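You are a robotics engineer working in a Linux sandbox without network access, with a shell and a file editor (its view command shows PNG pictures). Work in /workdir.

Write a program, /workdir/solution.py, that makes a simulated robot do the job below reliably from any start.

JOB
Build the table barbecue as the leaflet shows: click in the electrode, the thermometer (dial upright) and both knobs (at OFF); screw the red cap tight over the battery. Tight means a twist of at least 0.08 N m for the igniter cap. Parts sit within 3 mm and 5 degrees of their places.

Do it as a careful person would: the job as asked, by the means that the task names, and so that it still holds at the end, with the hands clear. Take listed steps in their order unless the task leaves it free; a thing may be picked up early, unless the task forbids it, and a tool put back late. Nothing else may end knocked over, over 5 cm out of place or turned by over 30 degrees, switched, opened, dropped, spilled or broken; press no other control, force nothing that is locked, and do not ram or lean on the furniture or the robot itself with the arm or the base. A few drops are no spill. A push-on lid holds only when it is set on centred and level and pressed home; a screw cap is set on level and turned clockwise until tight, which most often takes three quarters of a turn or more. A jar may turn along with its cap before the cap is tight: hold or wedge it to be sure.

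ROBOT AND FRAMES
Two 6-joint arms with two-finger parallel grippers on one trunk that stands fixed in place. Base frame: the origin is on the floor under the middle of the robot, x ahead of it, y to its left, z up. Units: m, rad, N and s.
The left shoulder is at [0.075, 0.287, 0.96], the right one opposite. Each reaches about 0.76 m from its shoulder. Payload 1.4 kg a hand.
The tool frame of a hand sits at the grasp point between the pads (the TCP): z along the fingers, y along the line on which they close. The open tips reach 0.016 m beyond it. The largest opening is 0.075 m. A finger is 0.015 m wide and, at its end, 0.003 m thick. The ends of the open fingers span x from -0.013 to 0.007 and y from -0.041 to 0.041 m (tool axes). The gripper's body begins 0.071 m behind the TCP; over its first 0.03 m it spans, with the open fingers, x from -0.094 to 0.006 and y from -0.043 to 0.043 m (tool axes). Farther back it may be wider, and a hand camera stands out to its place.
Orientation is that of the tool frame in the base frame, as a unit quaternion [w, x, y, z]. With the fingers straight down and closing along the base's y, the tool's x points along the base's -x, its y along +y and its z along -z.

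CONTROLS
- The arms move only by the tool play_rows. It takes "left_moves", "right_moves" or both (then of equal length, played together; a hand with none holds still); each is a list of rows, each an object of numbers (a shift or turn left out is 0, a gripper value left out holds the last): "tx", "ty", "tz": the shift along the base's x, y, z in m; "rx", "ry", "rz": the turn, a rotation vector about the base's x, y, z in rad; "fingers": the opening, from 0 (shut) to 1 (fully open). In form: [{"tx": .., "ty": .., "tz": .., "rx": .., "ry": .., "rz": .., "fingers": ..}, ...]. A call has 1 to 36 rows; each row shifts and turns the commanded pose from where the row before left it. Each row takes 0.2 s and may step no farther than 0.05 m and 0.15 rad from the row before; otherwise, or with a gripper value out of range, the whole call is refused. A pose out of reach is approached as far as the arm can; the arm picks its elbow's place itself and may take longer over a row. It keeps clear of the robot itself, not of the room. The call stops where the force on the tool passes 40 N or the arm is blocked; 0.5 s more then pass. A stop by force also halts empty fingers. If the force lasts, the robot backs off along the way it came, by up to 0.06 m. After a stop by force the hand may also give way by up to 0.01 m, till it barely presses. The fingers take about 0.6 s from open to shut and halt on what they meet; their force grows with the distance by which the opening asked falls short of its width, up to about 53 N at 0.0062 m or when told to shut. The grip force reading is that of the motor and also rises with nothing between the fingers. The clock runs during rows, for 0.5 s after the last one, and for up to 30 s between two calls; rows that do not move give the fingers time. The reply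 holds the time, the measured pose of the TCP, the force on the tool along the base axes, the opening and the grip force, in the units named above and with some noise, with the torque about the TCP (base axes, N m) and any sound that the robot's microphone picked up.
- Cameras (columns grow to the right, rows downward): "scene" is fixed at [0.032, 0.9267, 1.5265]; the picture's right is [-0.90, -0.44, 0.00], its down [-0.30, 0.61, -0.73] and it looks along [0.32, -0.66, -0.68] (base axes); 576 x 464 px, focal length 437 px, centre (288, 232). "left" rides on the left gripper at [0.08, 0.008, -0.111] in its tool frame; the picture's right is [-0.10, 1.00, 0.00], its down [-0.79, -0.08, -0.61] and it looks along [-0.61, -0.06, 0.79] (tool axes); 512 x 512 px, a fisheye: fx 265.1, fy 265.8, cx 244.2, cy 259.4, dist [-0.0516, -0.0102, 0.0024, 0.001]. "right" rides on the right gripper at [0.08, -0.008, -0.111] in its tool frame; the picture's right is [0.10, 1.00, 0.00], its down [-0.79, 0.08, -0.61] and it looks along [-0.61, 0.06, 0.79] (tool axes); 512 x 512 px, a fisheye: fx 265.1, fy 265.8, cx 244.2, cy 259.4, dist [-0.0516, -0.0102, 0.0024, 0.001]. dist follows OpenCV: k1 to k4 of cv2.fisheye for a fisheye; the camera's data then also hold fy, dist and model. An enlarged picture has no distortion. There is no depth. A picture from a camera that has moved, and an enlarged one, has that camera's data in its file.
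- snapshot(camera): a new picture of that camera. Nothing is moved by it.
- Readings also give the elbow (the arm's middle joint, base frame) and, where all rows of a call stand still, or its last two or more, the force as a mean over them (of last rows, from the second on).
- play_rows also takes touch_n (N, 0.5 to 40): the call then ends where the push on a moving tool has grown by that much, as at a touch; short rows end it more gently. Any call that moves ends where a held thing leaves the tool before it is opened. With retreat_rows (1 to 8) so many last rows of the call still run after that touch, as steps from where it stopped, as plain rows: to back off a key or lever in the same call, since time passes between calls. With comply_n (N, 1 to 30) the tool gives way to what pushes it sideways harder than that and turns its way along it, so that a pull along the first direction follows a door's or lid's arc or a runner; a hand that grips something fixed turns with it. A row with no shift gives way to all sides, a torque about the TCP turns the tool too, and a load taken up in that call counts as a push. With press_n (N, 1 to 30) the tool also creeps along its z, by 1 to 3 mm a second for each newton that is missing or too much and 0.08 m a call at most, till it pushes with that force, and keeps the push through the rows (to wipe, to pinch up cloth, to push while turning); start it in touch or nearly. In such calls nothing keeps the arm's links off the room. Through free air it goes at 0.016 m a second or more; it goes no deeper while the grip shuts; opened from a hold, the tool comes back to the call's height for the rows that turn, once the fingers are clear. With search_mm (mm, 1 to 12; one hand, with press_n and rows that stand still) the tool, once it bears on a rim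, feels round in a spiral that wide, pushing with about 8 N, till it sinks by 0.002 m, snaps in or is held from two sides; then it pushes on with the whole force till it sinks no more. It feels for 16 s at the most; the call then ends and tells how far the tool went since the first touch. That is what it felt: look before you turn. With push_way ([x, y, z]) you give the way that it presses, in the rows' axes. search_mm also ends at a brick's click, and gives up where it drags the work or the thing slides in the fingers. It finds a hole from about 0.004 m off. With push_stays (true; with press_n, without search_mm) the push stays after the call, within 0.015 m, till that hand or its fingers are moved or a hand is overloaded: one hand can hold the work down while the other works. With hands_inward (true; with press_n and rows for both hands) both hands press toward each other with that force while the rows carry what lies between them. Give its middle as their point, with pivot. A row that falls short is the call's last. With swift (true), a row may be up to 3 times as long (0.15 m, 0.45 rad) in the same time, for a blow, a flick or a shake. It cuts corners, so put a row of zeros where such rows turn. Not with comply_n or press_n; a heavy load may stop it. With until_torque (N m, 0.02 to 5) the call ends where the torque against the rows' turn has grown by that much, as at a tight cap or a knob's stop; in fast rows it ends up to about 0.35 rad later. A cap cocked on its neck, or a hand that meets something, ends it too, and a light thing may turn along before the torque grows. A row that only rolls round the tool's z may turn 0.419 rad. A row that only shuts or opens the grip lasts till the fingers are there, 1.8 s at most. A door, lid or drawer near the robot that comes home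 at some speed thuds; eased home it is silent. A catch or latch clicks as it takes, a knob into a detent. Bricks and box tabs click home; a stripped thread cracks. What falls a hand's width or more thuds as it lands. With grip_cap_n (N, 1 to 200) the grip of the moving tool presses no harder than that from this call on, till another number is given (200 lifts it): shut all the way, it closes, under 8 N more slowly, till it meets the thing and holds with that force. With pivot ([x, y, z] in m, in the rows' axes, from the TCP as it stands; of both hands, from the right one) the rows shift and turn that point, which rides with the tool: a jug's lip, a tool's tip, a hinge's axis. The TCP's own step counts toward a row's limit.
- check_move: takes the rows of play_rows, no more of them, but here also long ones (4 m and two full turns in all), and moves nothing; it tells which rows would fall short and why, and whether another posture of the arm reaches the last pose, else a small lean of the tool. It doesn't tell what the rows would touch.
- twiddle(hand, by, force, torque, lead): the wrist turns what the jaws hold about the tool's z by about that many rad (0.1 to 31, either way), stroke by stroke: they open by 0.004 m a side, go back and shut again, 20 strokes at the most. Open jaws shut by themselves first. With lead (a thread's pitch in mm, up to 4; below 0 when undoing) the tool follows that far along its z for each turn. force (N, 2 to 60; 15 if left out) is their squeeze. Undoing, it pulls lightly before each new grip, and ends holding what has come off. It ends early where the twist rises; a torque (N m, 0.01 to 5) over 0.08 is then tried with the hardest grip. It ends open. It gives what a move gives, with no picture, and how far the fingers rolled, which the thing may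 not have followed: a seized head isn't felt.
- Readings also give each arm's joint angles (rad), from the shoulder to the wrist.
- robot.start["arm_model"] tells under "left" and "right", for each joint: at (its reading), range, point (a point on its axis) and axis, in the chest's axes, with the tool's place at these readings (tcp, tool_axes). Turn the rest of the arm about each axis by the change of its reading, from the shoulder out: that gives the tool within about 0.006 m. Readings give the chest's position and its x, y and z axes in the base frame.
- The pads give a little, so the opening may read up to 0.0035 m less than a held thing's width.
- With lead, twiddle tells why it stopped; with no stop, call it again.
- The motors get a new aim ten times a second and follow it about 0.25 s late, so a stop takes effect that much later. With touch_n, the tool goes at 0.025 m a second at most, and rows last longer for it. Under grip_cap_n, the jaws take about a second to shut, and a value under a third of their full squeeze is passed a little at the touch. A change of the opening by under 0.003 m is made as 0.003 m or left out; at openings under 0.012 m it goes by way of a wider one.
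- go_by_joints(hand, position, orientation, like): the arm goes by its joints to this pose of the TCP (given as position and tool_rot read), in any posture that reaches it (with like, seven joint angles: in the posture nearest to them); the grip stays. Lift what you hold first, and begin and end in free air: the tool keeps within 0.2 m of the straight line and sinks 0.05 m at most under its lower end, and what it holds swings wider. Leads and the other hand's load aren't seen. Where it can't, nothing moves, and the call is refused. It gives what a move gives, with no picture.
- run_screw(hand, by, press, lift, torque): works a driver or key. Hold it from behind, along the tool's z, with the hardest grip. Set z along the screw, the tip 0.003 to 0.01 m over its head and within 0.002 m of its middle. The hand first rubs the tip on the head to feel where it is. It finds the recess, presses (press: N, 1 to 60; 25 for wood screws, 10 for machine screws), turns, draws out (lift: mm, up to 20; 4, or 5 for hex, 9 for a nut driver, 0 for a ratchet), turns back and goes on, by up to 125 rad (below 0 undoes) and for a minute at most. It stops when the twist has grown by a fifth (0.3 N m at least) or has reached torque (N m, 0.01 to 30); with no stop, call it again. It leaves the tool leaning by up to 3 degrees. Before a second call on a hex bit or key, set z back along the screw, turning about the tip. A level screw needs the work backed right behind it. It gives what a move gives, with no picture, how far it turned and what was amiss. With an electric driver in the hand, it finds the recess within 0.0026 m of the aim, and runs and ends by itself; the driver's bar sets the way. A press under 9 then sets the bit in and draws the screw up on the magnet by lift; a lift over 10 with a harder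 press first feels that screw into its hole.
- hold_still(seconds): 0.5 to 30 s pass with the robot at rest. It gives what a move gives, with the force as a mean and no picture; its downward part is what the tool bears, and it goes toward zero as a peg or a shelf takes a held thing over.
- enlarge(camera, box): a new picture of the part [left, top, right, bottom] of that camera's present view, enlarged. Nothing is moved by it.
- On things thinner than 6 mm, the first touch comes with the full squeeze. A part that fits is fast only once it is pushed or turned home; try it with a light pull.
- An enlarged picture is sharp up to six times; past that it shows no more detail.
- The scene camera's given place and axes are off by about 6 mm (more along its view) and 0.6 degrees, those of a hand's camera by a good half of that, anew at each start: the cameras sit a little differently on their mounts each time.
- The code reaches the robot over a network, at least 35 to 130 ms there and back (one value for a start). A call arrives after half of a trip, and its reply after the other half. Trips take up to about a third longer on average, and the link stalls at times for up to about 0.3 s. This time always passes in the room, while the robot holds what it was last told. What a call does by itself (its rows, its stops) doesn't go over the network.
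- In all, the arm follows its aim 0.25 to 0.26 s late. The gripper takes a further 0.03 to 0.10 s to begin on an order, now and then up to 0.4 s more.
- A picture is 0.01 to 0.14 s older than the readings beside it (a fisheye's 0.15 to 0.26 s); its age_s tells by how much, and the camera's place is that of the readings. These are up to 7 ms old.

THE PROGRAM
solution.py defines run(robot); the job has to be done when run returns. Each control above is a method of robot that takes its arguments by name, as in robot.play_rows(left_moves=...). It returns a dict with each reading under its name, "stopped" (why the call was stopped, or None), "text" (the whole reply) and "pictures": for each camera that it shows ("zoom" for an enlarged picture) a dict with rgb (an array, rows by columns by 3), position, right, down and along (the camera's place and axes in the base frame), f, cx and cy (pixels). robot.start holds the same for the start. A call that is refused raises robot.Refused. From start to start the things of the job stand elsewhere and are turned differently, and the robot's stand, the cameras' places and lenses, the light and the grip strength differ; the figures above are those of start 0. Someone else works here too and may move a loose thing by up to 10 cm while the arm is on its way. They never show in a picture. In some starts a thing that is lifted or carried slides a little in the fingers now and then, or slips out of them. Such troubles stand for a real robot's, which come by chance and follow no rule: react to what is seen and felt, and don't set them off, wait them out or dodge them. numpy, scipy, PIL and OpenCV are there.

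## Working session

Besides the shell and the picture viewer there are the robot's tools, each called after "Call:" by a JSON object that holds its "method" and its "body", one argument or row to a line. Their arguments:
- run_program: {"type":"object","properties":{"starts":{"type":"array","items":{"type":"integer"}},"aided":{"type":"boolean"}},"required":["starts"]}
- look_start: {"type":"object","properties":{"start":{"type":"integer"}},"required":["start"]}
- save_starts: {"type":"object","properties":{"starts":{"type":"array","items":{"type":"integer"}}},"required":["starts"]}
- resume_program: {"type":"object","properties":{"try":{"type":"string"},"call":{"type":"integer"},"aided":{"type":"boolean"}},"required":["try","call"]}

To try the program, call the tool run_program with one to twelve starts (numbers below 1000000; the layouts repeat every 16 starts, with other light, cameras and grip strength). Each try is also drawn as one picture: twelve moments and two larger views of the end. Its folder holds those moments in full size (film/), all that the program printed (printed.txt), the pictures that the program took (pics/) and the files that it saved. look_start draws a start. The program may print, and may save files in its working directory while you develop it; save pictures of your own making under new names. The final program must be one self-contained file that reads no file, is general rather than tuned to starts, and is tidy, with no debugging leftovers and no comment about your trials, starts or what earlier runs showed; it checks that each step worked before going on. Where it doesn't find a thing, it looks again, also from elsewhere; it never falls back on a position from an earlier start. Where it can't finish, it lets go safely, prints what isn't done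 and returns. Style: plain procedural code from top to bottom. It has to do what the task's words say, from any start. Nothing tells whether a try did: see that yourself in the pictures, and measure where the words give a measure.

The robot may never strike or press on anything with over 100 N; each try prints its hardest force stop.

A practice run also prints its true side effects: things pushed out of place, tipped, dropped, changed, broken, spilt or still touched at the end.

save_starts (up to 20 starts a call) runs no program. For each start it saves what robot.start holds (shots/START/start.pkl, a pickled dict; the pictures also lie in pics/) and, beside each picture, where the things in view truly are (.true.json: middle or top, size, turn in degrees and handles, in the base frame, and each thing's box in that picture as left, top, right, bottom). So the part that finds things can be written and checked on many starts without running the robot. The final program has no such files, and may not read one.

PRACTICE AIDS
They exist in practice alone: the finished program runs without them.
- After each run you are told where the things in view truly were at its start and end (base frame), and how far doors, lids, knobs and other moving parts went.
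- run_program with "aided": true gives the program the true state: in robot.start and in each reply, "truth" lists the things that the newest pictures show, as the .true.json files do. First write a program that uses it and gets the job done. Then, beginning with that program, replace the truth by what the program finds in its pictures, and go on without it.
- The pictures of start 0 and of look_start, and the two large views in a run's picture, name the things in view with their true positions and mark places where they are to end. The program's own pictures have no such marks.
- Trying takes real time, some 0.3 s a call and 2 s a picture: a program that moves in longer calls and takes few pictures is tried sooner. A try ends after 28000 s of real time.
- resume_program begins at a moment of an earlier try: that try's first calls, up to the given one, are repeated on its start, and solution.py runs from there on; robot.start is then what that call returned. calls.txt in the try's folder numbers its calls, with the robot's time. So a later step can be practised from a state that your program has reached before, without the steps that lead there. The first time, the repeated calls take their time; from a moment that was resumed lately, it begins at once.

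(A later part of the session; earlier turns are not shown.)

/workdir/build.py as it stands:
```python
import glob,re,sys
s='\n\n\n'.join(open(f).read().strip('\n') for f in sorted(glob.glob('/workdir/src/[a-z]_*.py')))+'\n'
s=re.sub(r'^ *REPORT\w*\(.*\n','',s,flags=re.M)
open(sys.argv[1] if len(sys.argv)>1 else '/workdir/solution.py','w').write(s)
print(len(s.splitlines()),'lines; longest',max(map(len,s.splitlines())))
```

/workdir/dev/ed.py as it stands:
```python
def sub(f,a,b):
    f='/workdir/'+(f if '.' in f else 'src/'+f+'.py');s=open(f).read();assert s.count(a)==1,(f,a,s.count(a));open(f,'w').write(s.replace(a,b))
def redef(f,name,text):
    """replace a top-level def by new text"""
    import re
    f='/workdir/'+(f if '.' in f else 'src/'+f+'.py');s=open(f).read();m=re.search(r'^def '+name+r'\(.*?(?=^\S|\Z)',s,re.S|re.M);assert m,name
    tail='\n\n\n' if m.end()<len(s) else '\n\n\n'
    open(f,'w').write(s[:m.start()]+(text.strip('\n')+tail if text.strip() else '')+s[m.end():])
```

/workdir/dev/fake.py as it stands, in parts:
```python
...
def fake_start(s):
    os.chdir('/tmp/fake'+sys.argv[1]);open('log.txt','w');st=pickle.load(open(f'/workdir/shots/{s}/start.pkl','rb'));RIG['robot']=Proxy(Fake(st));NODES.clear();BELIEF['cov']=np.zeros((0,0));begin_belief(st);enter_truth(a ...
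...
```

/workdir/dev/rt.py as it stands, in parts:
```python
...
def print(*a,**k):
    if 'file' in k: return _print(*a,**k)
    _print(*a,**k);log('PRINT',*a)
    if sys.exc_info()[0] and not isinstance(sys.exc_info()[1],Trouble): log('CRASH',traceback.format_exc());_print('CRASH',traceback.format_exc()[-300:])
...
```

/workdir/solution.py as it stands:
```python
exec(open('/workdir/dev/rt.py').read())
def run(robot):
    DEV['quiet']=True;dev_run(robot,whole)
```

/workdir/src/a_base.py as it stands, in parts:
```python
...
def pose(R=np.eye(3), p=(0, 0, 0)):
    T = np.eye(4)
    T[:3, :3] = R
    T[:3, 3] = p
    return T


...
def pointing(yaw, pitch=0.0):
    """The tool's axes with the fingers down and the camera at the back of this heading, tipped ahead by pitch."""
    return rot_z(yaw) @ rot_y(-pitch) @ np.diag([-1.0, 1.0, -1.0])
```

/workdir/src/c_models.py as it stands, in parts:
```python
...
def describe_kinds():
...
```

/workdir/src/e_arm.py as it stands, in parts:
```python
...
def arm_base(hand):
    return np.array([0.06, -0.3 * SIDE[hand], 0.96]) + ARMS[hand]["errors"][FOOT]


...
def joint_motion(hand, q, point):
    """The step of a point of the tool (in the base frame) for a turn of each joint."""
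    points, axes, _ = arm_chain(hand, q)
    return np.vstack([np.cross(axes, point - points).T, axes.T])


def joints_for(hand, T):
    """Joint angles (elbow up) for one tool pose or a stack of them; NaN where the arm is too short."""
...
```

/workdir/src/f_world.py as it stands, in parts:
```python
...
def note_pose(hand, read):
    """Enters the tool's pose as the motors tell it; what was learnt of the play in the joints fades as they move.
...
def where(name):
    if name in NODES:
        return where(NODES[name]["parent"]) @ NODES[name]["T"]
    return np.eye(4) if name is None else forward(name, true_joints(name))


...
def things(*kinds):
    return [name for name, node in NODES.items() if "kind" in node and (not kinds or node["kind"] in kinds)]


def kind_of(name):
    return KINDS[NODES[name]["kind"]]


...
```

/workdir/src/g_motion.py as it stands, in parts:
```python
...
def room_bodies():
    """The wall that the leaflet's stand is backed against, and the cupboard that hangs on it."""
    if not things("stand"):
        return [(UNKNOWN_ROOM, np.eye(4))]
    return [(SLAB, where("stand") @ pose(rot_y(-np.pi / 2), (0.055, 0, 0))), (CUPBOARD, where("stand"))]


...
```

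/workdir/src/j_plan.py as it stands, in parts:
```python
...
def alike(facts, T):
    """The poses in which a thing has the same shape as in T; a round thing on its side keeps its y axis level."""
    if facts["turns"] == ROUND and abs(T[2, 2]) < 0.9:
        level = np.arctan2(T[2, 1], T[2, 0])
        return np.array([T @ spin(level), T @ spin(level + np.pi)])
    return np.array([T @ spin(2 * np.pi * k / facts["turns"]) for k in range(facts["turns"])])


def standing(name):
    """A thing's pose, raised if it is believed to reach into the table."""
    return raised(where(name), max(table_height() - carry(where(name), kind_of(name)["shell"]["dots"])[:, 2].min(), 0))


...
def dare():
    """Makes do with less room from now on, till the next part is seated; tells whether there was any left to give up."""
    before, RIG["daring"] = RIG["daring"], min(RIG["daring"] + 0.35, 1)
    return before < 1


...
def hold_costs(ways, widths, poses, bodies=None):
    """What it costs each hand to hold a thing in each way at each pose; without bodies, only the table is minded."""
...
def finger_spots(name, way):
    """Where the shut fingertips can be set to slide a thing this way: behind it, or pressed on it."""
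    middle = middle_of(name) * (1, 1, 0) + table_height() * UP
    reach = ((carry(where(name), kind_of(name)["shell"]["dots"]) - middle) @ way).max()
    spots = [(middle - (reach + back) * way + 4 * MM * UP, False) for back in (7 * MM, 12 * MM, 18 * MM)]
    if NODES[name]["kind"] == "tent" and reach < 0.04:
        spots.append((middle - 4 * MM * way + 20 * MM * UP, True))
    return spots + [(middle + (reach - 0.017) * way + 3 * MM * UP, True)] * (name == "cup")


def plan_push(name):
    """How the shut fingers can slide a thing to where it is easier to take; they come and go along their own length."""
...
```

View /workdir/shots/2/pics/000_scene.png

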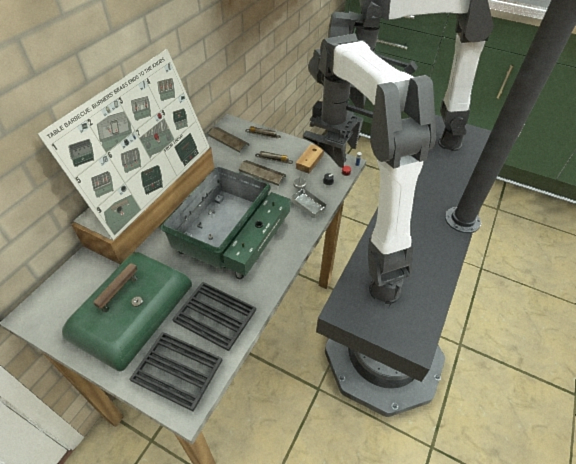

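```bash
cd /workdir; sed -n 150,247p src/c_models.py; grep -n "def tent" -A14 src/c_models.py
```

```text
def thermometer_pieces():
    """The top of the dial is at +y."""
    arc = [(r * np.cos(a), r * np.sin(a)) for r, way in ((16.15, 1), (13.85, -1)) for a in np.linspace(0.79, 1.49, 4)[::way]]
    return ([lathe([(0.5, -0.8), (2.55, 3.2), (2.55, 24.25)], "steel", sides=12),
             lathe([(20, 24.25), (20, 34.25), (18.6, 36), (16.9, 36), (16.89, 36)], ["steel"] * 3 + ["black"], sides=32),
             turned(block(7.6, 0, 6.1, 0.6, 36, 36.1, "red"), rot_z(-2.4)),
             lathe([(1.5, 36), (1.5, 36.15)], "white", sides=8),
             loft([[(x, y, z) for x, y in arc] for z in (36, 36.05)], "lime")],
            [lathe([(2.5, 0), (2.5, 24)], "steel", sides=6), lathe([(20.3, 24), (20.3, 36)], "steel", sides=16)])


def pad_middle(pitch, overlap):
    """The point of the pad that lies this far over the lowest point of a finger that is tipped by pitch."""
    x, z = np.meshgrid(np.arange(-14, 7, 0.2), np.arange(-10, 16.1, 0.2))
    levels, back, front = np.array(FINGER)[:, :3].T
    pad = np.stack([x, 0 * x, z], -1)[(x >= np.interp(z, levels, back)) & (x <= np.interp(z, levels, front))]
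    heights = pad @ pointing(0, pitch)[2]
    return pad[abs(heights - heights.min() - overlap) < 0.2].mean(0) * MM


def grips(points, yaws, pitches, overlap, width, tilt=0, roll=0, price=0):
    """Ways to hold a thing by these points as it lies tilted by tilt; the fingertips pass the point by overlap."""
    ways = []
    for pitch in pitches:
        pad = pad_middle(pitch * DEG, overlap)
        for (point, extra), yaw in itertools.product(points, yaws):
            R = rot_y(-tilt * DEG) @ rot_x(roll * DEG) @ pointing(yaw * DEG, pitch * DEG)
            point = np.array(point) * MM
            ways.append((pose(R, point - R @ pad), point, width * MM, price + extra + (pitch / 50) ** 2))
    return ways


def kind(pieces, turns=1, rests=(np.eye(4),)):
    """turns is the order of its symmetry about z; rests are the poses in which it can lie on the table."""
    return dict(mesh=solid(pieces[0]), shell=shell(pieces[1]), turns=turns, rests=rests, echoes=[])


def part(pieces, turns, ways, slack, squeeze, rests=(np.eye(4),)):
    """A thing to be handled: the ways to hold it, how much wider the fingers open, and their force."""
    facts = kind(pieces, turns, rests)
    tools, points, widths, costs = map(np.array, zip(*ways))
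    return dict(facts, tools=tools, points=points, widths=widths, costs=costs, slack=slack * MM, squeeze=squeeze,
                shunned=np.zeros((2, len(costs))), pushes=0)


def lying(tilt, height, middle=0):
    return raised(pose(rot_y(tilt * DEG)), height * MM) @ shift(0, 0, -middle * MM)


def along(reach, height, price, count=5):
    return [((0, y, height), price * (y / reach) ** 2) for y in np.linspace(-reach, reach, count)]


# where a thing can be pinched whichever way up it lies: the points, the axis of the jaws (None: across a round
# thing), the width and how far the fingertips pass the point
PINCHES = {"electrode": [([((0, 0, 12), 0)], None, 12, 4.6)],
           "battery": [([((0, 0, 25), 0)], None, 14, 5.5), ([((0, 0, 25), 2)], 2, 50, 5)],
           "cap": [([((0, 0, 12), 0)], None, 30, 7), ([((0, 0, 12), 1)], 2, 24, 7)],
           "knob": [([((0, 0, 15), 0)], None, 31, 7), ([((0, 0, 12), 1)], 2, 24, 7)],
           "thermometer": [([((0, 0, 30), 0)], None, 40, 4.8)],
           "cup": [(along(34, 13, 0.5), 0, 55, 6), ([((x, y, 11), 0) for x in (-26, 26) for y in (-15, 0, 15)], 2, 22.6, 6)],
           "burner": [(along(22, 4.8, 0.6), 0, 19.8, 3.6), (along(22, 10.6, 0.6), 2, 21.2, 5)],
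           "tent": [(along(60, 5, 1.5), 0, 50, 3.5), ([((0, y, 2.5), 1) for y in range(-60, 61, 30)], 0, 50, 2)]}
ROUND = 24
LEANS, AROUND, ALONG, ACROSS = range(-40, 51, 5), range(0, 360, 15), (0, 180), (90, 270)
KINDS = {}


def describe_kinds():
    upright = np.eye(4)
    dial = [((0, 0, 30), 0)]
    handle = [((x, 12.4, 98), (x / 15) ** 2) for x in (-10, 0, 10)]
    KINDS.update(
        firebox=kind(firebox_pieces()), stand=kind(stand_pieces()), rack=kind(rack_pieces()),
        electrode=part(electrode_pieces(), ROUND, grips([((0, 0, 14), 0)], [0], LEANS, 7, 12)
                       + grips([((0, 0, 12), 0)], ALONG, LEANS, 4.6, 12, 90), 12, 30, (upright, lying(90, 6, 12))),
        cup=part(cup_pieces(), 2, grips(along(24, 16, 0.5), [90], LEANS, 8, 55)
                 + grips([((0, 48.5, 16), 0)], ALONG, LEANS, 6, 1, price=2), 14, 6),
        burner=part(burner_pieces(), 1, grips(along(22, 4.8, 0.6), ACROSS, LEANS, 3.6, 19.8), 14, 30),
        tent=part(tent_pieces(), 2, grips(along(68, 6, 4.1, 11), [90], LEANS, 4.8, 50), 14, 25),
        grate=part(grate_pieces(), 2, grips(along(10, 8, 1) + [((x, 0, 8), 3) for x in (-48.4, 48.4)], [90], LEANS, 6.5, 27.6),
                   15, 50),
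        knob=part(knob_pieces(), 1, grips([((0, 0, 16), 0)], AROUND, range(-40, 41, 10), 7, 30), 14, 50),
        battery=part(battery_pieces(), ROUND, grips([((0, 0, 44), 0)], [0], range(-40, 66, 5), 5.5, 14)
                     + grips([((0, 0, 30), 0)], ALONG, LEANS, 5.5, 14, 90), 16, 25, (upright, lying(90, 7, 25))),
        cap=part(cap_pieces(), ROUND, grips([((0, 0, 16), 0)], [0], LEANS, 8, 30), 14, 20),
        hood=part(hood_pieces(), 1, grips(handle, ALONG, range(-60, 61, 5), 12, 19.6)
                  + grips(handle, ALONG, LEANS, 12, 23, roll=40, price=2), 20, 50),
        thermometer=part(thermometer_pieces(), ROUND, grips(dial, [0], range(-60, 76, 5), 6, 40)
                         + grips(dial, ALONG, range(-25, 16, 5), 7, 40, 90, price=1)
                         + grips(dial, [0], LEANS, 4.8, 40, 180), 14, 30,
                         (lying(52, 0.9), lying(90, 20, 30), lying(180, 36))))
    KINDS["grate"]["echoes"] = [shift(s * x, s * y, 0) for x, y in MM * np.array([(48.4, 0), (11.4, 0), (4.8, 0), (0, 6.4)])
                                for s in (1, -1)]
    KINDS["tent"]["echoes"] = [shift(0, y * MM, 0) for y in (-18, -9, 9, 18)]


106:def tent_pieces():
107-    roof = [(0, 22.2), (-25.2, 9.7), (-25.2, 0), (-22.7, 0), (-22.7, 7), (0, 18.7), (22.7, 7), (22.7, 0), (25.2, 0), (25.2, 9.7)]
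108-    points, faces, paint = prism(roof, -74, 74, "brown")
109-    ends = np.array([(0, 1, 4, 5), (1, 2, 3, 4), (5, 6, 9, 0), (6, 7, 8, 9)])
110-    faces = np.vstack([faces[:10], ends[:, ::-1], ends + 10])
111-    return [(points, faces, paint[:1] * len(faces))], [prism(roof[:3] + roof[-2:], -74, 74, "brown")]
112-
113-
114-def grate_pieces():
115-    ends = [block(0, s * 76.3, 62, 3.2, 0, 13, "iron") for s in (-1, 1)]
116-    bars = [block(x, 0, 2.4, 73.1, 0.8, 12.8, "iron") for x in (-59.7, -48.4, -37, -11.4, 0, 11.4, 37, 48.4, 59.7)]
117-    top_lit = [PAINT_NUMBER["shade"]] * 5 + [PAINT_NUMBER["iron"]]
118-    shadows = [block(x, 0, 12, 75, 0.9, 1, "iron") for x in (-48.4, 0, 48.4)]
119-    groups = [block(x, 0, 13.8, 73.1, 0, 13, "iron") for x in (-48.4, 0, 48.4)]
120-    return [(points, faces, top_lit) for points, faces, _ in ends + bars] + shadows, ends + groups
```

```bash
cd /workdir; cat > dev/t103.py <<'E'
import sys
sys.argv=[sys.argv[0],'x']+sys.argv[1:]
__name__='x'
exec(open('/workdir/dev/fake.py').read())
describe_kinds()
for s in range(16):
  line=[]
  for q4 in (0,-3,-5,-7,-9):
    for a in ARMS.values(): a['errors'][:]=0
    fake_start(s);RIG['daring']=1
    for h,a in ARMS.items():
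        z=np.r_[0,0,0,q4,0,0]*DEG;ah=arm_base(h)+(.32,0,-.06);a['errors'][FOOT]=-joint_motion(h,joints_for(h,pose(pointing(0),ah)),ah)[:3]@z;a['errors'][ZEROS]=z;note_pose(h,a['read'])
    bad=[]
    for n in things(*SEATS):
        f=kind_of(n);c=(hold_costs(f['tools'],f['widths'],alike(f,standing(n)),[(b,T) for b,T in room_bodies()]+[(kind_of(m)['shell'],where(m)) for m in ('stand','firebox')])).min()
        if c>2.5: bad.append(f"{n}({c:.0f})@{np.round(where(n)[:2,3]*1000).astype(int)}"+(f"push{plan_push(n)['cost']:.0f}" if c>=NEVER else ''))
    line.append(f"{q4}: "+' '.join(bad) if bad else '')
  print(s,' | '.join(l for l in line if l),flush=True)
E
OMP_NUM_THREADS=1 python dev/t103.py
```

```text
0 
1 -3: electrode(3)@[477  75] | -5: electrode(4)@[477  75] | -7: electrode(4)@[477  75] | -9: electrode(4)@[477  75]
2 -3: tent 3(3)@[ 749 -113] | -5: tent 3(4)@[ 749 -113] | -7: tent 3(1000)@[ 749 -113]push1000 | -9: tent 3(1000)@[ 749 -113]push1000
3 0: tent 1(4)@[606  17] | -3: tent 1(4)@[606  17] | -5: tent 1(4)@[606  17] electrode(3)@[511  34] | -7: tent 1(4)@[606  17] electrode(4)@[511  34] | -9: tent 1(4)@[606  17] electrode(4)@[511  34]
4 
5 0: tent 1(4)@[540 -87] | -3: tent 1(4)@[540 -87] | -5: tent 1(4)@[540 -87] | -7: tent 1(4)@[540 -87] | -9: tent 1(4)@[540 -87]
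6 
7 
8 
9 
10 -9: tent 1(3)@[541  31]
11 0: tent 1(1000)@[540  13]push3 | -3: tent 1(1000)@[540  13]push4 | -5: tent 1(1000)@[540  13]push4 | -7: tent 1(1000)@[540  13]push4 | -9: tent 1(1000)@[540  13]push3
12 
13 -9: burner 2(3)@[ 711 -311]
14 
15 
```

```bash
cd /workdir; cat > /tmp/e1.py <<'E'
exec(open('/workdir/dev/ed.py').read())
sub('j_plan','''        spots.append((middle - 4 * MM * way + 20 * MM * UP, True))
''','''        spots.append((middle - 4 * MM * way + 20 * MM * UP, True))
    elif NODES[name]["kind"] == "tent" and RIG["daring"]:
        spots.append((middle + (reach - 0.012) * way + 22 * MM * UP, True))
''')
E
python /tmp/e1.py; python dev/t102.py 2 -7 | tail -3 | cut -c1-120;  python dev/t102.py 2 -9 | tail -3 | cut -c1-120; (Q4=-7 OMP_NUM_THREADS=1 timeout 300 python dev/fake.py 2 tent > /tmp/f1.txt 2>&1 &  Q4=4 OMP_NUM_THREADS=1 timeout 300 python dev/fake.py 7 > /tmp/f2.txt 2>&1; wait); cat /tmp/f1.txt /tmp/f2.txt
```

```text
1 tent 1 3.1 3.3 2.7 [-0. -0.  0.] [(np.float64(0.9), array([ -2., -15.,   0.])), (np.float64(2.8), array([25., -3.,  0.
1 tent 2 0.6 0.8 1.1 [ 0. -0.  0.] [(np.float64(0.8), array([-15.,   0.,   0.])), (np.float64(0.8), array([  0., -15.,  
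1 tent 3 1000.0 1000.2 4.5 [-0.1  0.   0. ] [(np.float64(3.2), array([-108.,   19.,    0.])), (np.float64(4.0), array([-
1 tent 1 3.4 3.9 2.4 [-0. -0.  0.] [(np.float64(0.9), array([ -2., -15.,   0.])), (np.float64(3.0), array([25., -3.,  0.
1 tent 2 0.6 1.0 1.2 [ 0. -0.  0.] [(np.float64(0.8), array([-15.,   0.,   0.])), (np.float64(0.9), array([  0., -15.,  
1 tent 3 1000.0 1000.2 5.0 [-0.1  0.   0. ] [(np.float64(3.5), array([-108.,   19.,    0.])), (np.float64(4.2), array([-
tent: there is no way to hold it
2  ten:l. ten:Pl.l. ten: ten:Pr.l. [] robot 236s real 10
7  ele:l.l. cup:l. bur:r.l. bur:r.l. ten:l. ten:l. ten:r.l. gra:l. gra:l. kno:l. kno:l. bat:r. cap:r.l. hoo:l. the:l. [] robot 757s real 28
```

```bash
cd /workdir; cp -r src bak/src_057
python build.py; python -c "
import ast;ast.parse(open('/workdir/solution.py').read())"; grep -n REPORT solution.py | head -3; head -40 solution.py; pgrep -af fake.py
```

```text
3075 lines; longest 142
"""Builds the table barbecue with two soft arms, guided by the hand cameras."""
import functools
import itertools

import cv2
import numpy as np
from scipy.spatial import ConvexHull, cKDTree
from scipy.spatial.transform import Rotation

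cv2.setNumThreads(1)
MM = 0.001
DEG = np.pi / 180
UP = np.array([0.0, 0.0, 1.0])

# ---------------------------------------------------------------- poses


def rot_x(a):
    c, s = np.cos(a), np.sin(a)
    return np.array([[1, 0, 0], [0, c, -s], [0, s, c]])


def rot_y(a):
    c, s = np.cos(a), np.sin(a)
    return np.array([[c, 0, s], [0, 1, 0], [-s, 0, c]])


def rot_z(a):
    c, s = np.cos(a), np.sin(a)
    return np.array([[c, -s, 0], [s, c, 0], [0, 0, 1]])


def rot(vector):
    return cv2.Rodrigues(np.asarray(vector, float))[0]


def rotvec(R):
    return Rotation.from_matrix(R).as_rotvec()
```

Call:
{"method": "run_program", "body": {
  "starts": [99,112],
  "aided": false
}}

```text
start 99: the program ran to its end; ended at 2103 s after 1397 calls; force stops 0; side effects: none; picture: runs/057_start99/film.png
truly, at the start (base frame, m): barbecue firebox middle [0.529, 0.202, 0.799], turned -89.0 degrees; foil grease cup middle [0.343, 0.078, 0.751], turned 11.0 degrees; burner tube middle [0.441, -0.034, 0.751], turned -2.0 degrees; burner tube middle [0.67, -0.231, 0.751], turned 73.0 degrees; flame tent middle [0.606, 0.017, 0.751], turned -88.0 degrees; flame tent middle [0.607, -0.058, 0.751], turned -85.0 degrees; flame tent middle [0.616, -0.144, 0.751], turned -82.0 degrees; half grate middle [0.431, 0.599, 0.747], turned -174.0 degrees; half grate middle [0.387, 0.426, 0.747], turned -90.0 degrees; igniter battery middle [0.375, -0.003, 0.765], turned -64.0 degrees; barbecue hood middle [0.665, 0.551, 0.793], turned -178.0 degrees; spark electrode middle [0.498, 0.028, 0.746], turned -156.0 degrees; burner knob middle [0.363, -0.128, 0.752], turned -72.0 degrees; burner knob middle [0.376, -0.227, 0.752], turned 101.0 degrees; igniter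 cap middle [0.546, -0.21, 0.752], turned 86.0 degrees; hood thermometer middle [0.428, -0.147, 0.763], turned 93.0 degrees
truly, at the end (base frame, m): barbecue firebox middle [0.529, 0.203, 0.799], turned -89.0 degrees; barbecue hood middle [0.561, 0.203, 0.901], turned -89.0 degrees; burner knob middle [0.437, 0.281, 0.847], turned -89.0 degrees; burner knob middle [0.439, 0.121, 0.847], turned -88.0 degrees; igniter cap middle [0.438, 0.201, 0.847], turned -10.0 degrees; hood thermometer middle [0.523, 0.202, 0.912], turned -88.0 degrees; parts block middle [0.465, -0.18, 0.754], turned -80.0 degrees
tent: it has swung too far in the fingers
The barbecue is built.

start 112: the program ran to its end; ended at 239 s after 113 calls; force stops 0; side effects: none; picture: runs/057_start112/film.png
truly, at the start (base frame, m): barbecue firebox middle [0.481, 0.205, 0.799], turned -94.0 degrees; foil grease cup middle [0.301, 0.087, 0.751], turned 5.0 degrees; burner tube middle [0.53, -0.197, 0.751], turned -92.0 degrees; burner tube middle [0.567, -0.254, 0.751], turned 107.0 degrees; flame tent middle [0.5, 0.009, 0.751], turned -85.0 degrees; flame tent middle [0.536, -0.068, 0.751], turned -87.0 degrees; flame tent middle [0.54, -0.139, 0.751], turned -90.0 degrees; half grate middle [0.364, 0.603, 0.747], turned -91.0 degrees; half grate middle [0.364, 0.452, 0.747], turned -90.0 degrees; igniter battery middle [0.724, -0.151, 0.765], turned -59.0 degrees; barbecue hood middle [0.611, 0.551, 0.793], turned -173.0 degrees; spark electrode middle [0.283, -0.043, 0.746], turned 0.0 degrees; burner knob middle [0.296, -0.149, 0.752], turned 119.0 degrees; burner knob middle [0.34, -0.254, 0.752], turned -6.0 degrees; igniter cap middle [0.275, -0.263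, 0.752], turned 27.0 degrees; hood thermometer middle [0.361, -0.165, 0.76], turned -97.0 degrees
truly, at the end (base frame, m): barbecue firebox middle [0.481, 0.205, 0.799], turned -94.0 degrees; foil grease cup middle [0.301, 0.087, 0.751], turned 5.0 degrees; burner tube middle [0.53, -0.197, 0.751], turned -92.0 degrees; burner tube middle [0.567, -0.254, 0.751], turned 107.0 degrees; flame tent middle [0.5, 0.009, 0.751], turned -85.0 degrees; flame tent middle [0.536, -0.068, 0.751], turned -87.0 degrees; flame tent middle [0.54, -0.139, 0.751], turned -90.0 degrees; half grate middle [0.364, 0.603, 0.747], turned -91.0 degrees; half grate middle [0.364, 0.452, 0.747], turned -90.0 degrees; igniter battery middle [0.724, -0.151, 0.765], turned -59.0 degrees; barbecue hood middle [0.611, 0.551, 0.793], turned -173.0 degrees; spark electrode middle [0.283, -0.043, 0.746], turned 0.0 degrees; burner knob middle [0.296, -0.149, 0.752], turned 119.0 degrees; burner knob middle [0.34, -0.254, 0.752], turned -6.0 degrees; igniter cap middle [0.275, -0.263, 0.752], turned 27.0 degrees; hood thermometer middle [0.361, -0.165, 0.76], turned -97.0 degrees
electrode: there is no way to hold it
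electrode: there is no way to hold it
electrode: there is no way to hold it
electrode: there is no way to hold it
electrode: there is no way to hold it
electrode: there is no way to hold it
electrode: there is no way to hold it
electrode: there is no way to hold it
Not done: electrode, cup, burner, burner, tent, tent, tent, grate, grate, knob, knob, battery, cap, hood, thermometer
```

```bash
cd /workdir; cp solution.py bak/solution_built_057.py; ls runs/057_start112 runs/057_start112/pics | head -30; ls runs/057_start112/pics | wc -l; tail -30 runs/057_start112/calls.txt | cut -c1-200; cat dev/h_full.py
```

```text
runs/057_start112:
calls.txt
film
film.png
pics
printed.txt
solution.py

runs/057_start112/pics:
000_left.json
000_left.png
000_right.json
000_right.png
000_scene.json
000_scene.png
020_scene.json
020_scene.png
022_left.json
022_left.png
023_zoom.json
023_zoom.png
025_zoom.json
025_zoom.png
026_zoom.json
026_zoom.png
028_zoom.json
028_zoom.png
029_zoom.json
029_zoom.png
030_zoom.json
114
84 160.2 s play_rows
85 162.1 s play_rows
86 162.2 s snapshot
87 163.8 s play_rows
88 167.9 s play_rows
89 168.0 s snapshot
90 169.6 s play_rows
91 173.4 s play_rows
92 173.6 s snapshot
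93 175.2 s play_rows
94 182.9 s play_rows
95 183.0 s snapshot
96 184.6 s play_rows
97 192.7 s play_rows
98 195.1 s play_rows
99 195.2 s snapshot
100 197.4 s play_rows
101 205.3 s play_rows
102 208.9 s play_rows
103 209.0 s snapshot
104 210.7 s play_rows
105 218.6 s play_rows
106 224.2 s play_rows
107 224.3 s snapshot
108 225.6 s play_rows
109 233.5 s play_rows
110 234.9 s play_rows
111 235.9 s play_rows
112 237.3 s play_rows
113 238.8 s play_rows
exec(open('/workdir/dev/rt.py').read())
def run(robot):
    DEV['quiet']=True;dev_run(robot,whole)
```

View /workdir/runs/057_start112/film.png

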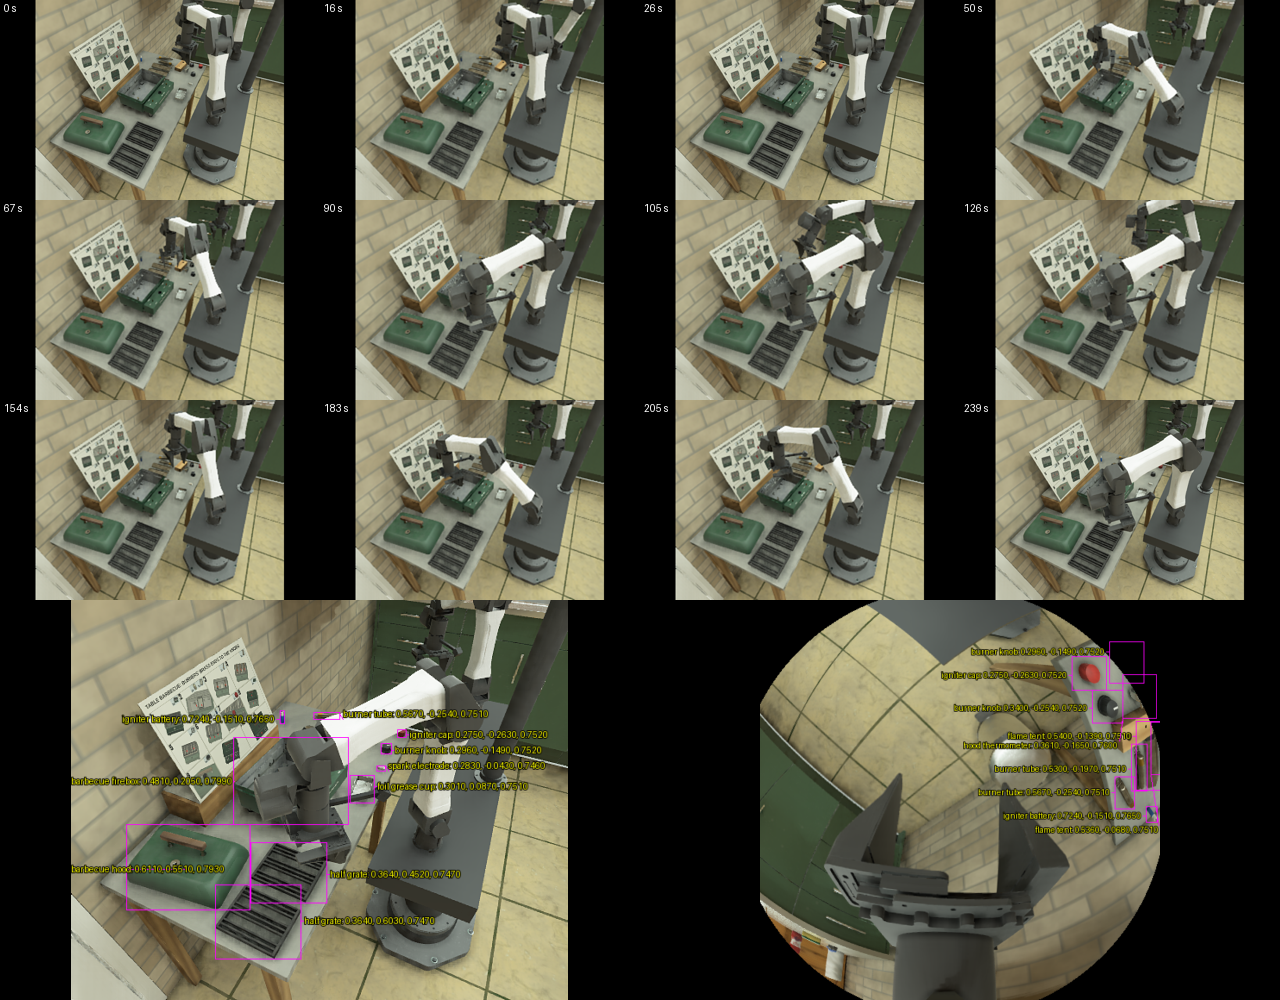

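```bash
cd /workdir; cat dev/rt.py
```

```text
import glob,pickle,time,sys,json,traceback,os
for _f in sorted(glob.glob('/workdir/src/[a-z]_*.py')): exec(compile(open(_f).read(),_f,'exec'))
exec(open('/workdir/dev/truth.py').read())
np.set_printoptions(precision=1,suppress=True,linewidth=170)
DEV=dict(calls=0,t=0,truth={},depth=0,pic=0,t0=time.time(),seat=None)
def log(*a):
    with open('log.txt','a') as f: print(f"{DEV['calls']:4d} {DEV['t']:5.0f}"+' '*DEV['depth'],*a,file=f)
def fmt(s): return ' '.join(f'{v:.1f}' for v in s[:3]/MM)+' |'+' '.join(f'{v:.1f}' for v in s[3:]/DEG)
class Proxy:
    def __init__(s,r): s.r=r;s.start=r.start;s.Refused=r.Refused
    def __getattr__(s,n):
        def f(**k):
            if n=='play_rows' and DEV.get('drop'):
                h,at=DEV['drop'];rows=k.get(h+'_moves')
                if not load_of(h) or 'press_n' in k: DEV['drop']=None
                elif rows and DEV['t']+.2*len(rows)>at:
                    DEV['drop']=None;i=max(int((at-DEV['t'])/.2),0);rows=[dict(r) for r in (rows+[{}]*3)[:i+3]];rows[i]['fingers']=min((ARMS[h]['gap']+.009)/WIDEST,1)
                    log('INJECT',load_of(h),'held at',middle_of(load_of(h))/MM);f(**{h+'_moves':rows});rep=f(**{h+'_moves':[{'fingers':0},{},{}]});return dict(rep,stopped='the thing left the tool')
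            rep=getattr(s.r,n)(**k);DEV['calls']+=1;DEV['t']=rep.get('time_s',DEV['t']);DEV['last']=rep
            if rep.get('truth'): DEV['truth']=rep['truth']
            DEV.setdefault('rec',[]).append((DEV['calls'],n,k,{a:b for a,b in rep.items() if a not in('pictures','truth')}))
            if n not in('snapshot','enlarge'):
                h=k.get('hand') or ('left' if 'left_moves' in k else 'right');ex={a:b for a,b in k.items() if 'moves' not in a}
                odd={a:b for a,b in rep.items() if not a.startswith(('left_','right_','chest','stops so','stopped in','hardest')) and 'joints allow' not in a and a not in('text','pictures','time_s','truth') and b}
                DEV['odd']={a:str(b)[:70] for a,b in odd.items() if a!='stopped'};odd={a:str(b)[:90] for a,b in odd.items()}
                if not DEV.get('quiet'): log('.',n[:4],h[0],len(k.get(h+'_moves',[])),ex or '',np.array(rep[h+'_position'])*1000,'F',np.round(rep.get(h+'_mean force',rep[h+'_force']),1),'g',rep[h+'_finger_gap'],odd or '')
            return rep
        return f
def traced(name,show=lambda *a,**k:'',after=None):
    g=globals();f=g[name]
    def w(*a,**k):
        log(name.upper(),show(*a,**k));DEV['depth']+=1
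        try:
            r=f(*a,**k)
            if after: after(r,*a,**k)
            return r
        except Trouble as e: log('TROUBLE',name,e);raise
        finally: DEV['depth']-=1
    g[name]=w
_picture=picture
def flush_picture():
    l=DEV.pop('lens',None)
    if l is None: return
    os.makedirs('ov',exist_ok=True);C=l['C']
    im=l['rgb'].copy();sc=1.5 if 'dist' in l else 1.0
    im=cv2.resize(im,None,fx=sc,fy=sc,interpolation=cv2.INTER_CUBIC)
    for u,col in l['marks']:
        u=(u*sc).astype(int);im[u[:,1],u[:,0]]=col
    if 'dist' in l: im=im[30:560,40:710]
    cv2.imwrite(f"ov/{l['n']:04d}.png",im[...,::-1])
    pickle.dump(l['state'],open(f"ov/{l['n']:04d}.pkl",'wb'))
def state(): return pickle.dumps(dict(NODES=NODES,LOSSES=LOSSES,LOST=LOST,FALLEN=FALLEN,ARMS={h:{k:(v if k!='lens' else {a:b for a,b in v.items() if a not in('rgb','tones')}) for k,v in a.items()} for h,a in ARMS.items()},BELIEF=BELIEF,RIG={k:v for k,v in RIG.items() if k not in('robot','views')}))
def picture(hand,around=None):
    flush_picture();l=_picture(hand,around);l['n']=DEV['calls']
    DEV['lens']=dict(l,C=where(hand+' camera'),marks=[],state=(dict(l,truth=DEV['truth']),state()));return l
_sight=sight
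def sight(*a,**k):
    DEV['fit']=r=_sight(*a,**k);return r
_observe=observe
def observe(name,lens,*a,**k):
    cam=lens['hand']+' camera';before=inverse(where(cam))@where(name);r=_observe(name,lens,*a,**k);f=DEV['fit'];C=where(cam)
    if r is not None:
        log('see',name,lens.get('n'),'W' if 'dist' in lens else 'Z',r,f"{f['score']:.2f} {f['count']}",fmt(step_to(C@before,where(name))))
        if DEV.get('lens',{}).get('n')==lens.get('n'):
            B=inverse(C);e=edge_points(lens,kind_of(name)['mesh'],B@where(name),[(m,B@S) for m,S in in_the_way(name)],3)
            DEV['lens']['marks'].append((e['pixel'],(255,0,0) if not r else (255,255,0) if name in('firebox',) else (255,0,255)))
    return r
def true_rel(name,host):
    T={}
    for n in(name,host):
        c=[t for t in DEV['truth'] if truth_kind(t)==NODES[n]['kind']]
        if not c: return None
        T[n]=min((truth_pose(t) for t in c),key=lambda A:norm(A[:3,3]-(inverse(where('table'))@where(n))[:3,3]))
    return inverse(T[host])@T[name]
def tell(name,seat):
    T=true_rel(name,host_of(name))
    log('SEAT',name,'believed',fmt(seat_error(name,seat)),' true','' if T is None else f"{(T[:3,3]-seat[:3,3])/MM} tilt {tilt_of(T)/DEG:.0f} yaw {wrap(yaw_of(T)-yaw_of(seat))/DEG:.0f}")
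def save(tag):
    log('friction',*[ARMS[h]['friction']/DEG*10 for h in HANDS]);flush_picture();os.makedirs('st',exist_ok=True);open(f"st/{DEV['calls']}.pkl",'wb').write(state());log('SAVE',tag,f"real {time.time()-DEV['t0']:.0f}")
def put_back(d):
    for k,v in d.items():
        if k=='LOSSES': LOSSES[:]=v
        else:
            if k=='NODES': NODES.clear()
            globals()[k].update(v)
    for h in HANDS:
        if load_of(h) and h+' grip camera' not in NODES: set_grip_camera(load_of(h),h)
def restore(path):
    d=pickle.load(open(path,'rb'))
    RIG['surveyed']=True
    put_back(d)
    for n in things(): NODES[n].setdefault('seat',None);NODES[n].setdefault('astray',False)
    for a in ARMS.values(): a.setdefault('flank',np.zeros(6));a.setdefault('lag',np.zeros(6))
    DEV['calls']=int(os.path.basename(path)[:-4])
traced('travel',lambda h,T,*a,**k:f'{h} {np.round(T[:3,3]*1000)} tilt {180-tilt_of(T)/DEG:.0f}')
traced('take',lambda n,p:f"{n} {p['hand']} cost {p['cost']:.1f}",lambda r,n,p:r and (log('held',fmt(step_to(inverse(p['tool']),NODES[n]['T']))),save('took '+n)))
traced('set_down',lambda n,h,s:f'{n} {h} {s[:3,3]*1000}',lambda r,n,*a:save('down '+n))
traced('feed_in',lambda n,r:n+f' roll {tilt_of(r)/DEG:.0f}')
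traced('make_fast',lambda n,s,r:n,lambda r,n,s,_:(tell(n,s),save('put '+n)))
def REPORT_MARKS(n,l,c,m): log('marks',n,l.get('n'),f'facing {c:.2f} peak {m.max()-np.median(m):.2f} at {wrap(m.argmax()*DEG)/DEG:.0f}')
for _n in('push_aside','set_upright','screw_tight','press_home','find_marks','check_seated','lose','search','back_off','recover','find_firebox_anew','reach_back','find_fallen','plan_fetch','square_up','check_layer'): traced(_n,lambda a,*b,**k:a if isinstance(a,(str,list)) else '')
_print=print
def print(*a,**k):
    if 'file' in k: return _print(*a,**k)
    _print(*a,**k);log('PRINT',*a)
    if sys.exc_info()[0] and not isinstance(sys.exc_info()[1],Trouble): log('CRASH',traceback.format_exc());_print('CRASH',traceback.format_exc()[-300:])
_assemble=assemble
def assemble():
    log('FOUND',*['%s %.0f/%.0f;'%((n,)+truth_error(NODES[n]['kind'],where(n))) for n in things() if n!='stand' and NODES[n]['parent']=='table'],'stand',(where('stand')[:2,3]-ROOM[layout()]-np.array([.0124,.0064]))/MM,'MISSING',missing())
    for h in HANDS: log(h,ARMS[h]['errors'][:9]/DEG,fmt(step_to(ARMS[h]['mount'],NODES[h+' camera']['T'])))
    pickle.dump(DEV.get('cands'),open('cands.pkl','wb'));save('survey');_assemble()
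whole=run
_las=look_at_seat
def look_at_seat(n,s,*a,**k): r=_las(n,s,*a,**k);tell(n,s);return r
traced('let_go',lambda n,*a:n)
def _wrap_aim(name):
    f=globals()[name]
    def w(hand,aim,points,*a,**k):
        old=DEV.get('aim');DEV['aim']=aim;c=DEV['calls'];b=offset_to(hand,aim,points);DEV['depth']+=2
        try: r=f(hand,aim,points,*a,**k)
        finally: DEV['depth']-=2;DEV['aim']=old
        log(name,DEV['calls']-c,'calls',-b/MM,'->',-offset_to(hand,aim,points)/MM,'rot',step_to(aim,where(hand))[3:]/DEG);return r
    globals()[name]=w
_wrap_aim('home_in');_wrap_aim('lower')
_shove=shove
def shove(hand,points,move,wrist=(0,0,0)):
    q0=DEV.get('quiet');DEV['quiet']=True;p=carry(where(hand),points).mean(0);_shove(hand,points,move,wrist);DEV['quiet']=q0;aim=DEV.get('aim')
    log('>',move/MM,*(['w',np.array(wrist)/DEG] if any(wrist) else []),'did',(carry(where(hand),points).mean(0)-p)/MM,*(['at',-offset_to(hand,aim,points)/MM] if aim is not None else []),'F',ARMS[hand]['force'],DEV['odd'] or '')
def aided_start(robot,s):
    begin_belief(robot.start);enter_truth(all_truth(s),s,2)
    for h in HANDS: log('fingers',h,find_own_fingers(h,dict(ARMS[h]['lens'],hand=h)))
    for i,(h,x,y,turn) in enumerate([('left',-.24,0,0),('left',-.37,-.13,-.4),('left',-.36,.28,0),('left',-.22,-.02,-.9),('right',-.25,-.05,.3),('right',-.36,-.2,0),('right',-.17,-.26,0)]):
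        travel(h,view_of(h,carry(where('stand'),np.array([x,y,.03])),turn));l=picture(h)
        observe('firebox',l,1,16 if i in(0,4) else 5)
        for k in('grate','hood','cap','knob','cup','tent'):
            for n in things(k): observe(n,l)
        log('fingers',h,find_own_fingers(h,l))
    for h in HANDS: log(h,ARMS[h]['errors'][:9]/DEG,fmt(step_to(ARMS[h]['mount'],NODES[h+' camera']['T'])))
    save('survey')
def dev_run(robot,job):
    RIG['robot']=Proxy(robot);describe_kinds()
    try: job(RIG['robot'])
    except Exception: log(traceback.format_exc());print(traceback.format_exc()[-60:])
    finally: flush_picture();pickle.dump(DEV.get('rec'),open('rec.pkl','wb'))
def layout(): return int(os.getcwd().split('start')[-1].split('_')[0])%16
def restore_ov(run,n):
    l,st=pickle.load(open(glob.glob(f'/workdir/runs/{run}*')[0]+f'/ov/{n:04d}.pkl','rb'))
    put_back(pickle.loads(st))
    DEV['calls']=n

def REPORT_FALLEN(n,b,views,pool):
    k=n.split()[0];log('fallen',n,f"m {b['merit']:.2f} r {b['rank']:.2f} pool {len(pool)} at",mid_of(k,b['T'])/MM,f"tilt {tilt_of(b['T'])/DEG:.0f}",'true',[(t['centre'],t.get('tilt')) for t in DEV['truth'] if truth_kind(t)==k])
    os.makedirs('ov',exist_ok=True);ims=[]
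    for v in views:
        l=sharpest(n,b['T'],v);e=edge_points(l,KINDS[k]['mesh'],inverse(l['outlook'][0])@b['T'],[],3);im=l['rgb'].copy();u=e['pixel'].astype(int);im[u[:,1],u[:,0]]=(255,0,255);ims.append(cv2.resize(im,(400,400),interpolation=cv2.INTER_AREA))
    cv2.imwrite(f"ov/fallen{DEV['calls']}.png",np.hstack(ims)[...,::-1])
    pickle.dump((n,[[{a:c for a,c in l.items() if a not in('odds','tones')} for l in v] for v in views],[(r,[v is o for v in views].index(True)) for r,o in pool],state(),DEV['truth']),open(f"ov/fallen{DEV['calls']}.pkl",'wb'))
def mid_of(k,T): return carry(T,(KINDS[k]['shell']['low']+KINDS[k]['shell']['high'])/2)
def truth_error(k,T):
    TT=[(truth_kind(t),raised(truth_pose(t),.74)) for t in list(DEV['truth'])+all_truth(layout())]
    if things('firebox') and k!='firebox': T=next(A for a,A in TT if a=='firebox')@inverse(where('firebox'))@T
    c=[A for a,A in TT if a==k]
    if not c: return np.nan,np.nan
    A=min(c,key=lambda A:norm(mid_of(k,A)-mid_of(k,T)));lie=abs(A[2,2])<.9
    return norm(mid_of(k,A)-mid_of(k,T))/MM,(np.arccos(np.clip(A[:3,2]@T[:3,2],-1,1)) if KINDS[k]['turns']==ROUND else min(norm(step_to(T,B)[3:]) for B in alike(KINDS[k],A)))/DEG
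def REPORT(name,lens,r):
    k=name.split()[0]
    try: e,a=truth_error(k,r['T'])
    except Exception: e=a=np.nan
    log('cand',name,lens.get('n'),'Z' if 'box' in lens else 'W',f"m {r['merit']:.2f} s {r['score']:.2f} c {r['colour']:.2f} b {r['bare']:.2f} v {r['shown']:.2f} err {e:.0f} {a:.0f}")
    DEV.setdefault('cands',[]).append(dict(name=name,n=lens.get('n'),zoom='box' in lens,e=e,a=a,**{k:r[k] for k in('merit','score','colour','bare','shown','T','guess')}))
_scan=scan
def scan(h):
    _scan(h);log('stand now',(where('stand')[:2,3]-ROOM[layout()]-np.array([.0124,.0064]))/MM,'missing',len(missing()))

_choose=choose_part;SKIP=[]
def odd_truth():
    for t in DEV['truth']:
        k=truth_kind(t)
        if k in SEATS:
            T=truth_pose(t)
            if not any(truth_kind(u)==k and norm(truth_pose(u)[:3,3]-T[:3,3])<.004 for u in all_truth(layout())) and not any(NODES[n]['seat'] is not None and norm(middle_of(n)[:2]-T[:2,3])<.03 for n in things(k)): log('TRUE',k,T[:3,3]/MM,'tilt %.0f'%(tilt_of(T)/DEG))
def choose_part(k,s):
    try: return _choose(k,s)
    except Trouble:
        save('notfound');SKIP.append((k,s));raise
_open=open_seats
def open_seats(): return [(k,s) for k,s in _open() if not any(k==a and s is b for a,b in SKIP)]
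_survey=survey
def survey(rounds,wanted): _survey(rounds if rounds[0]==0 else rounds[:DEV.get('rounds',1)],wanted)
_scan2=scan
def scan(h):
    _scan2(h)
    if LOST: odd_truth()

_grasp=grasp;DICE=np.random.default_rng(int(time.time()))
def grasp(name,plan):
    r=_grasp(name,plan)
    if r and NODES[name]['origin']!=None and not started_now(name) and DICE.random()<DEV.get('p',{}).get(NODES[name]['kind'],DEV.get('p',{}).get('all',0)) and DEV.get('drops',0)<DEV.get('most',99):
        DEV['drop']=(plan['hand'],DEV['t']+DICE.uniform(1.8,8));DEV['drops']=DEV.get('drops',0)+1
    return r
def started_now(name): return name in STARTED and middle_of(name)[2]>table_height()+.08
_recover=recover
def recover(k,attempt):
    try: _recover(k,attempt)
    finally:
        if attempt>=DEV.get('patience',5):
            log('SKIPPED',k);SKIP.append(open_seats()[0])
```

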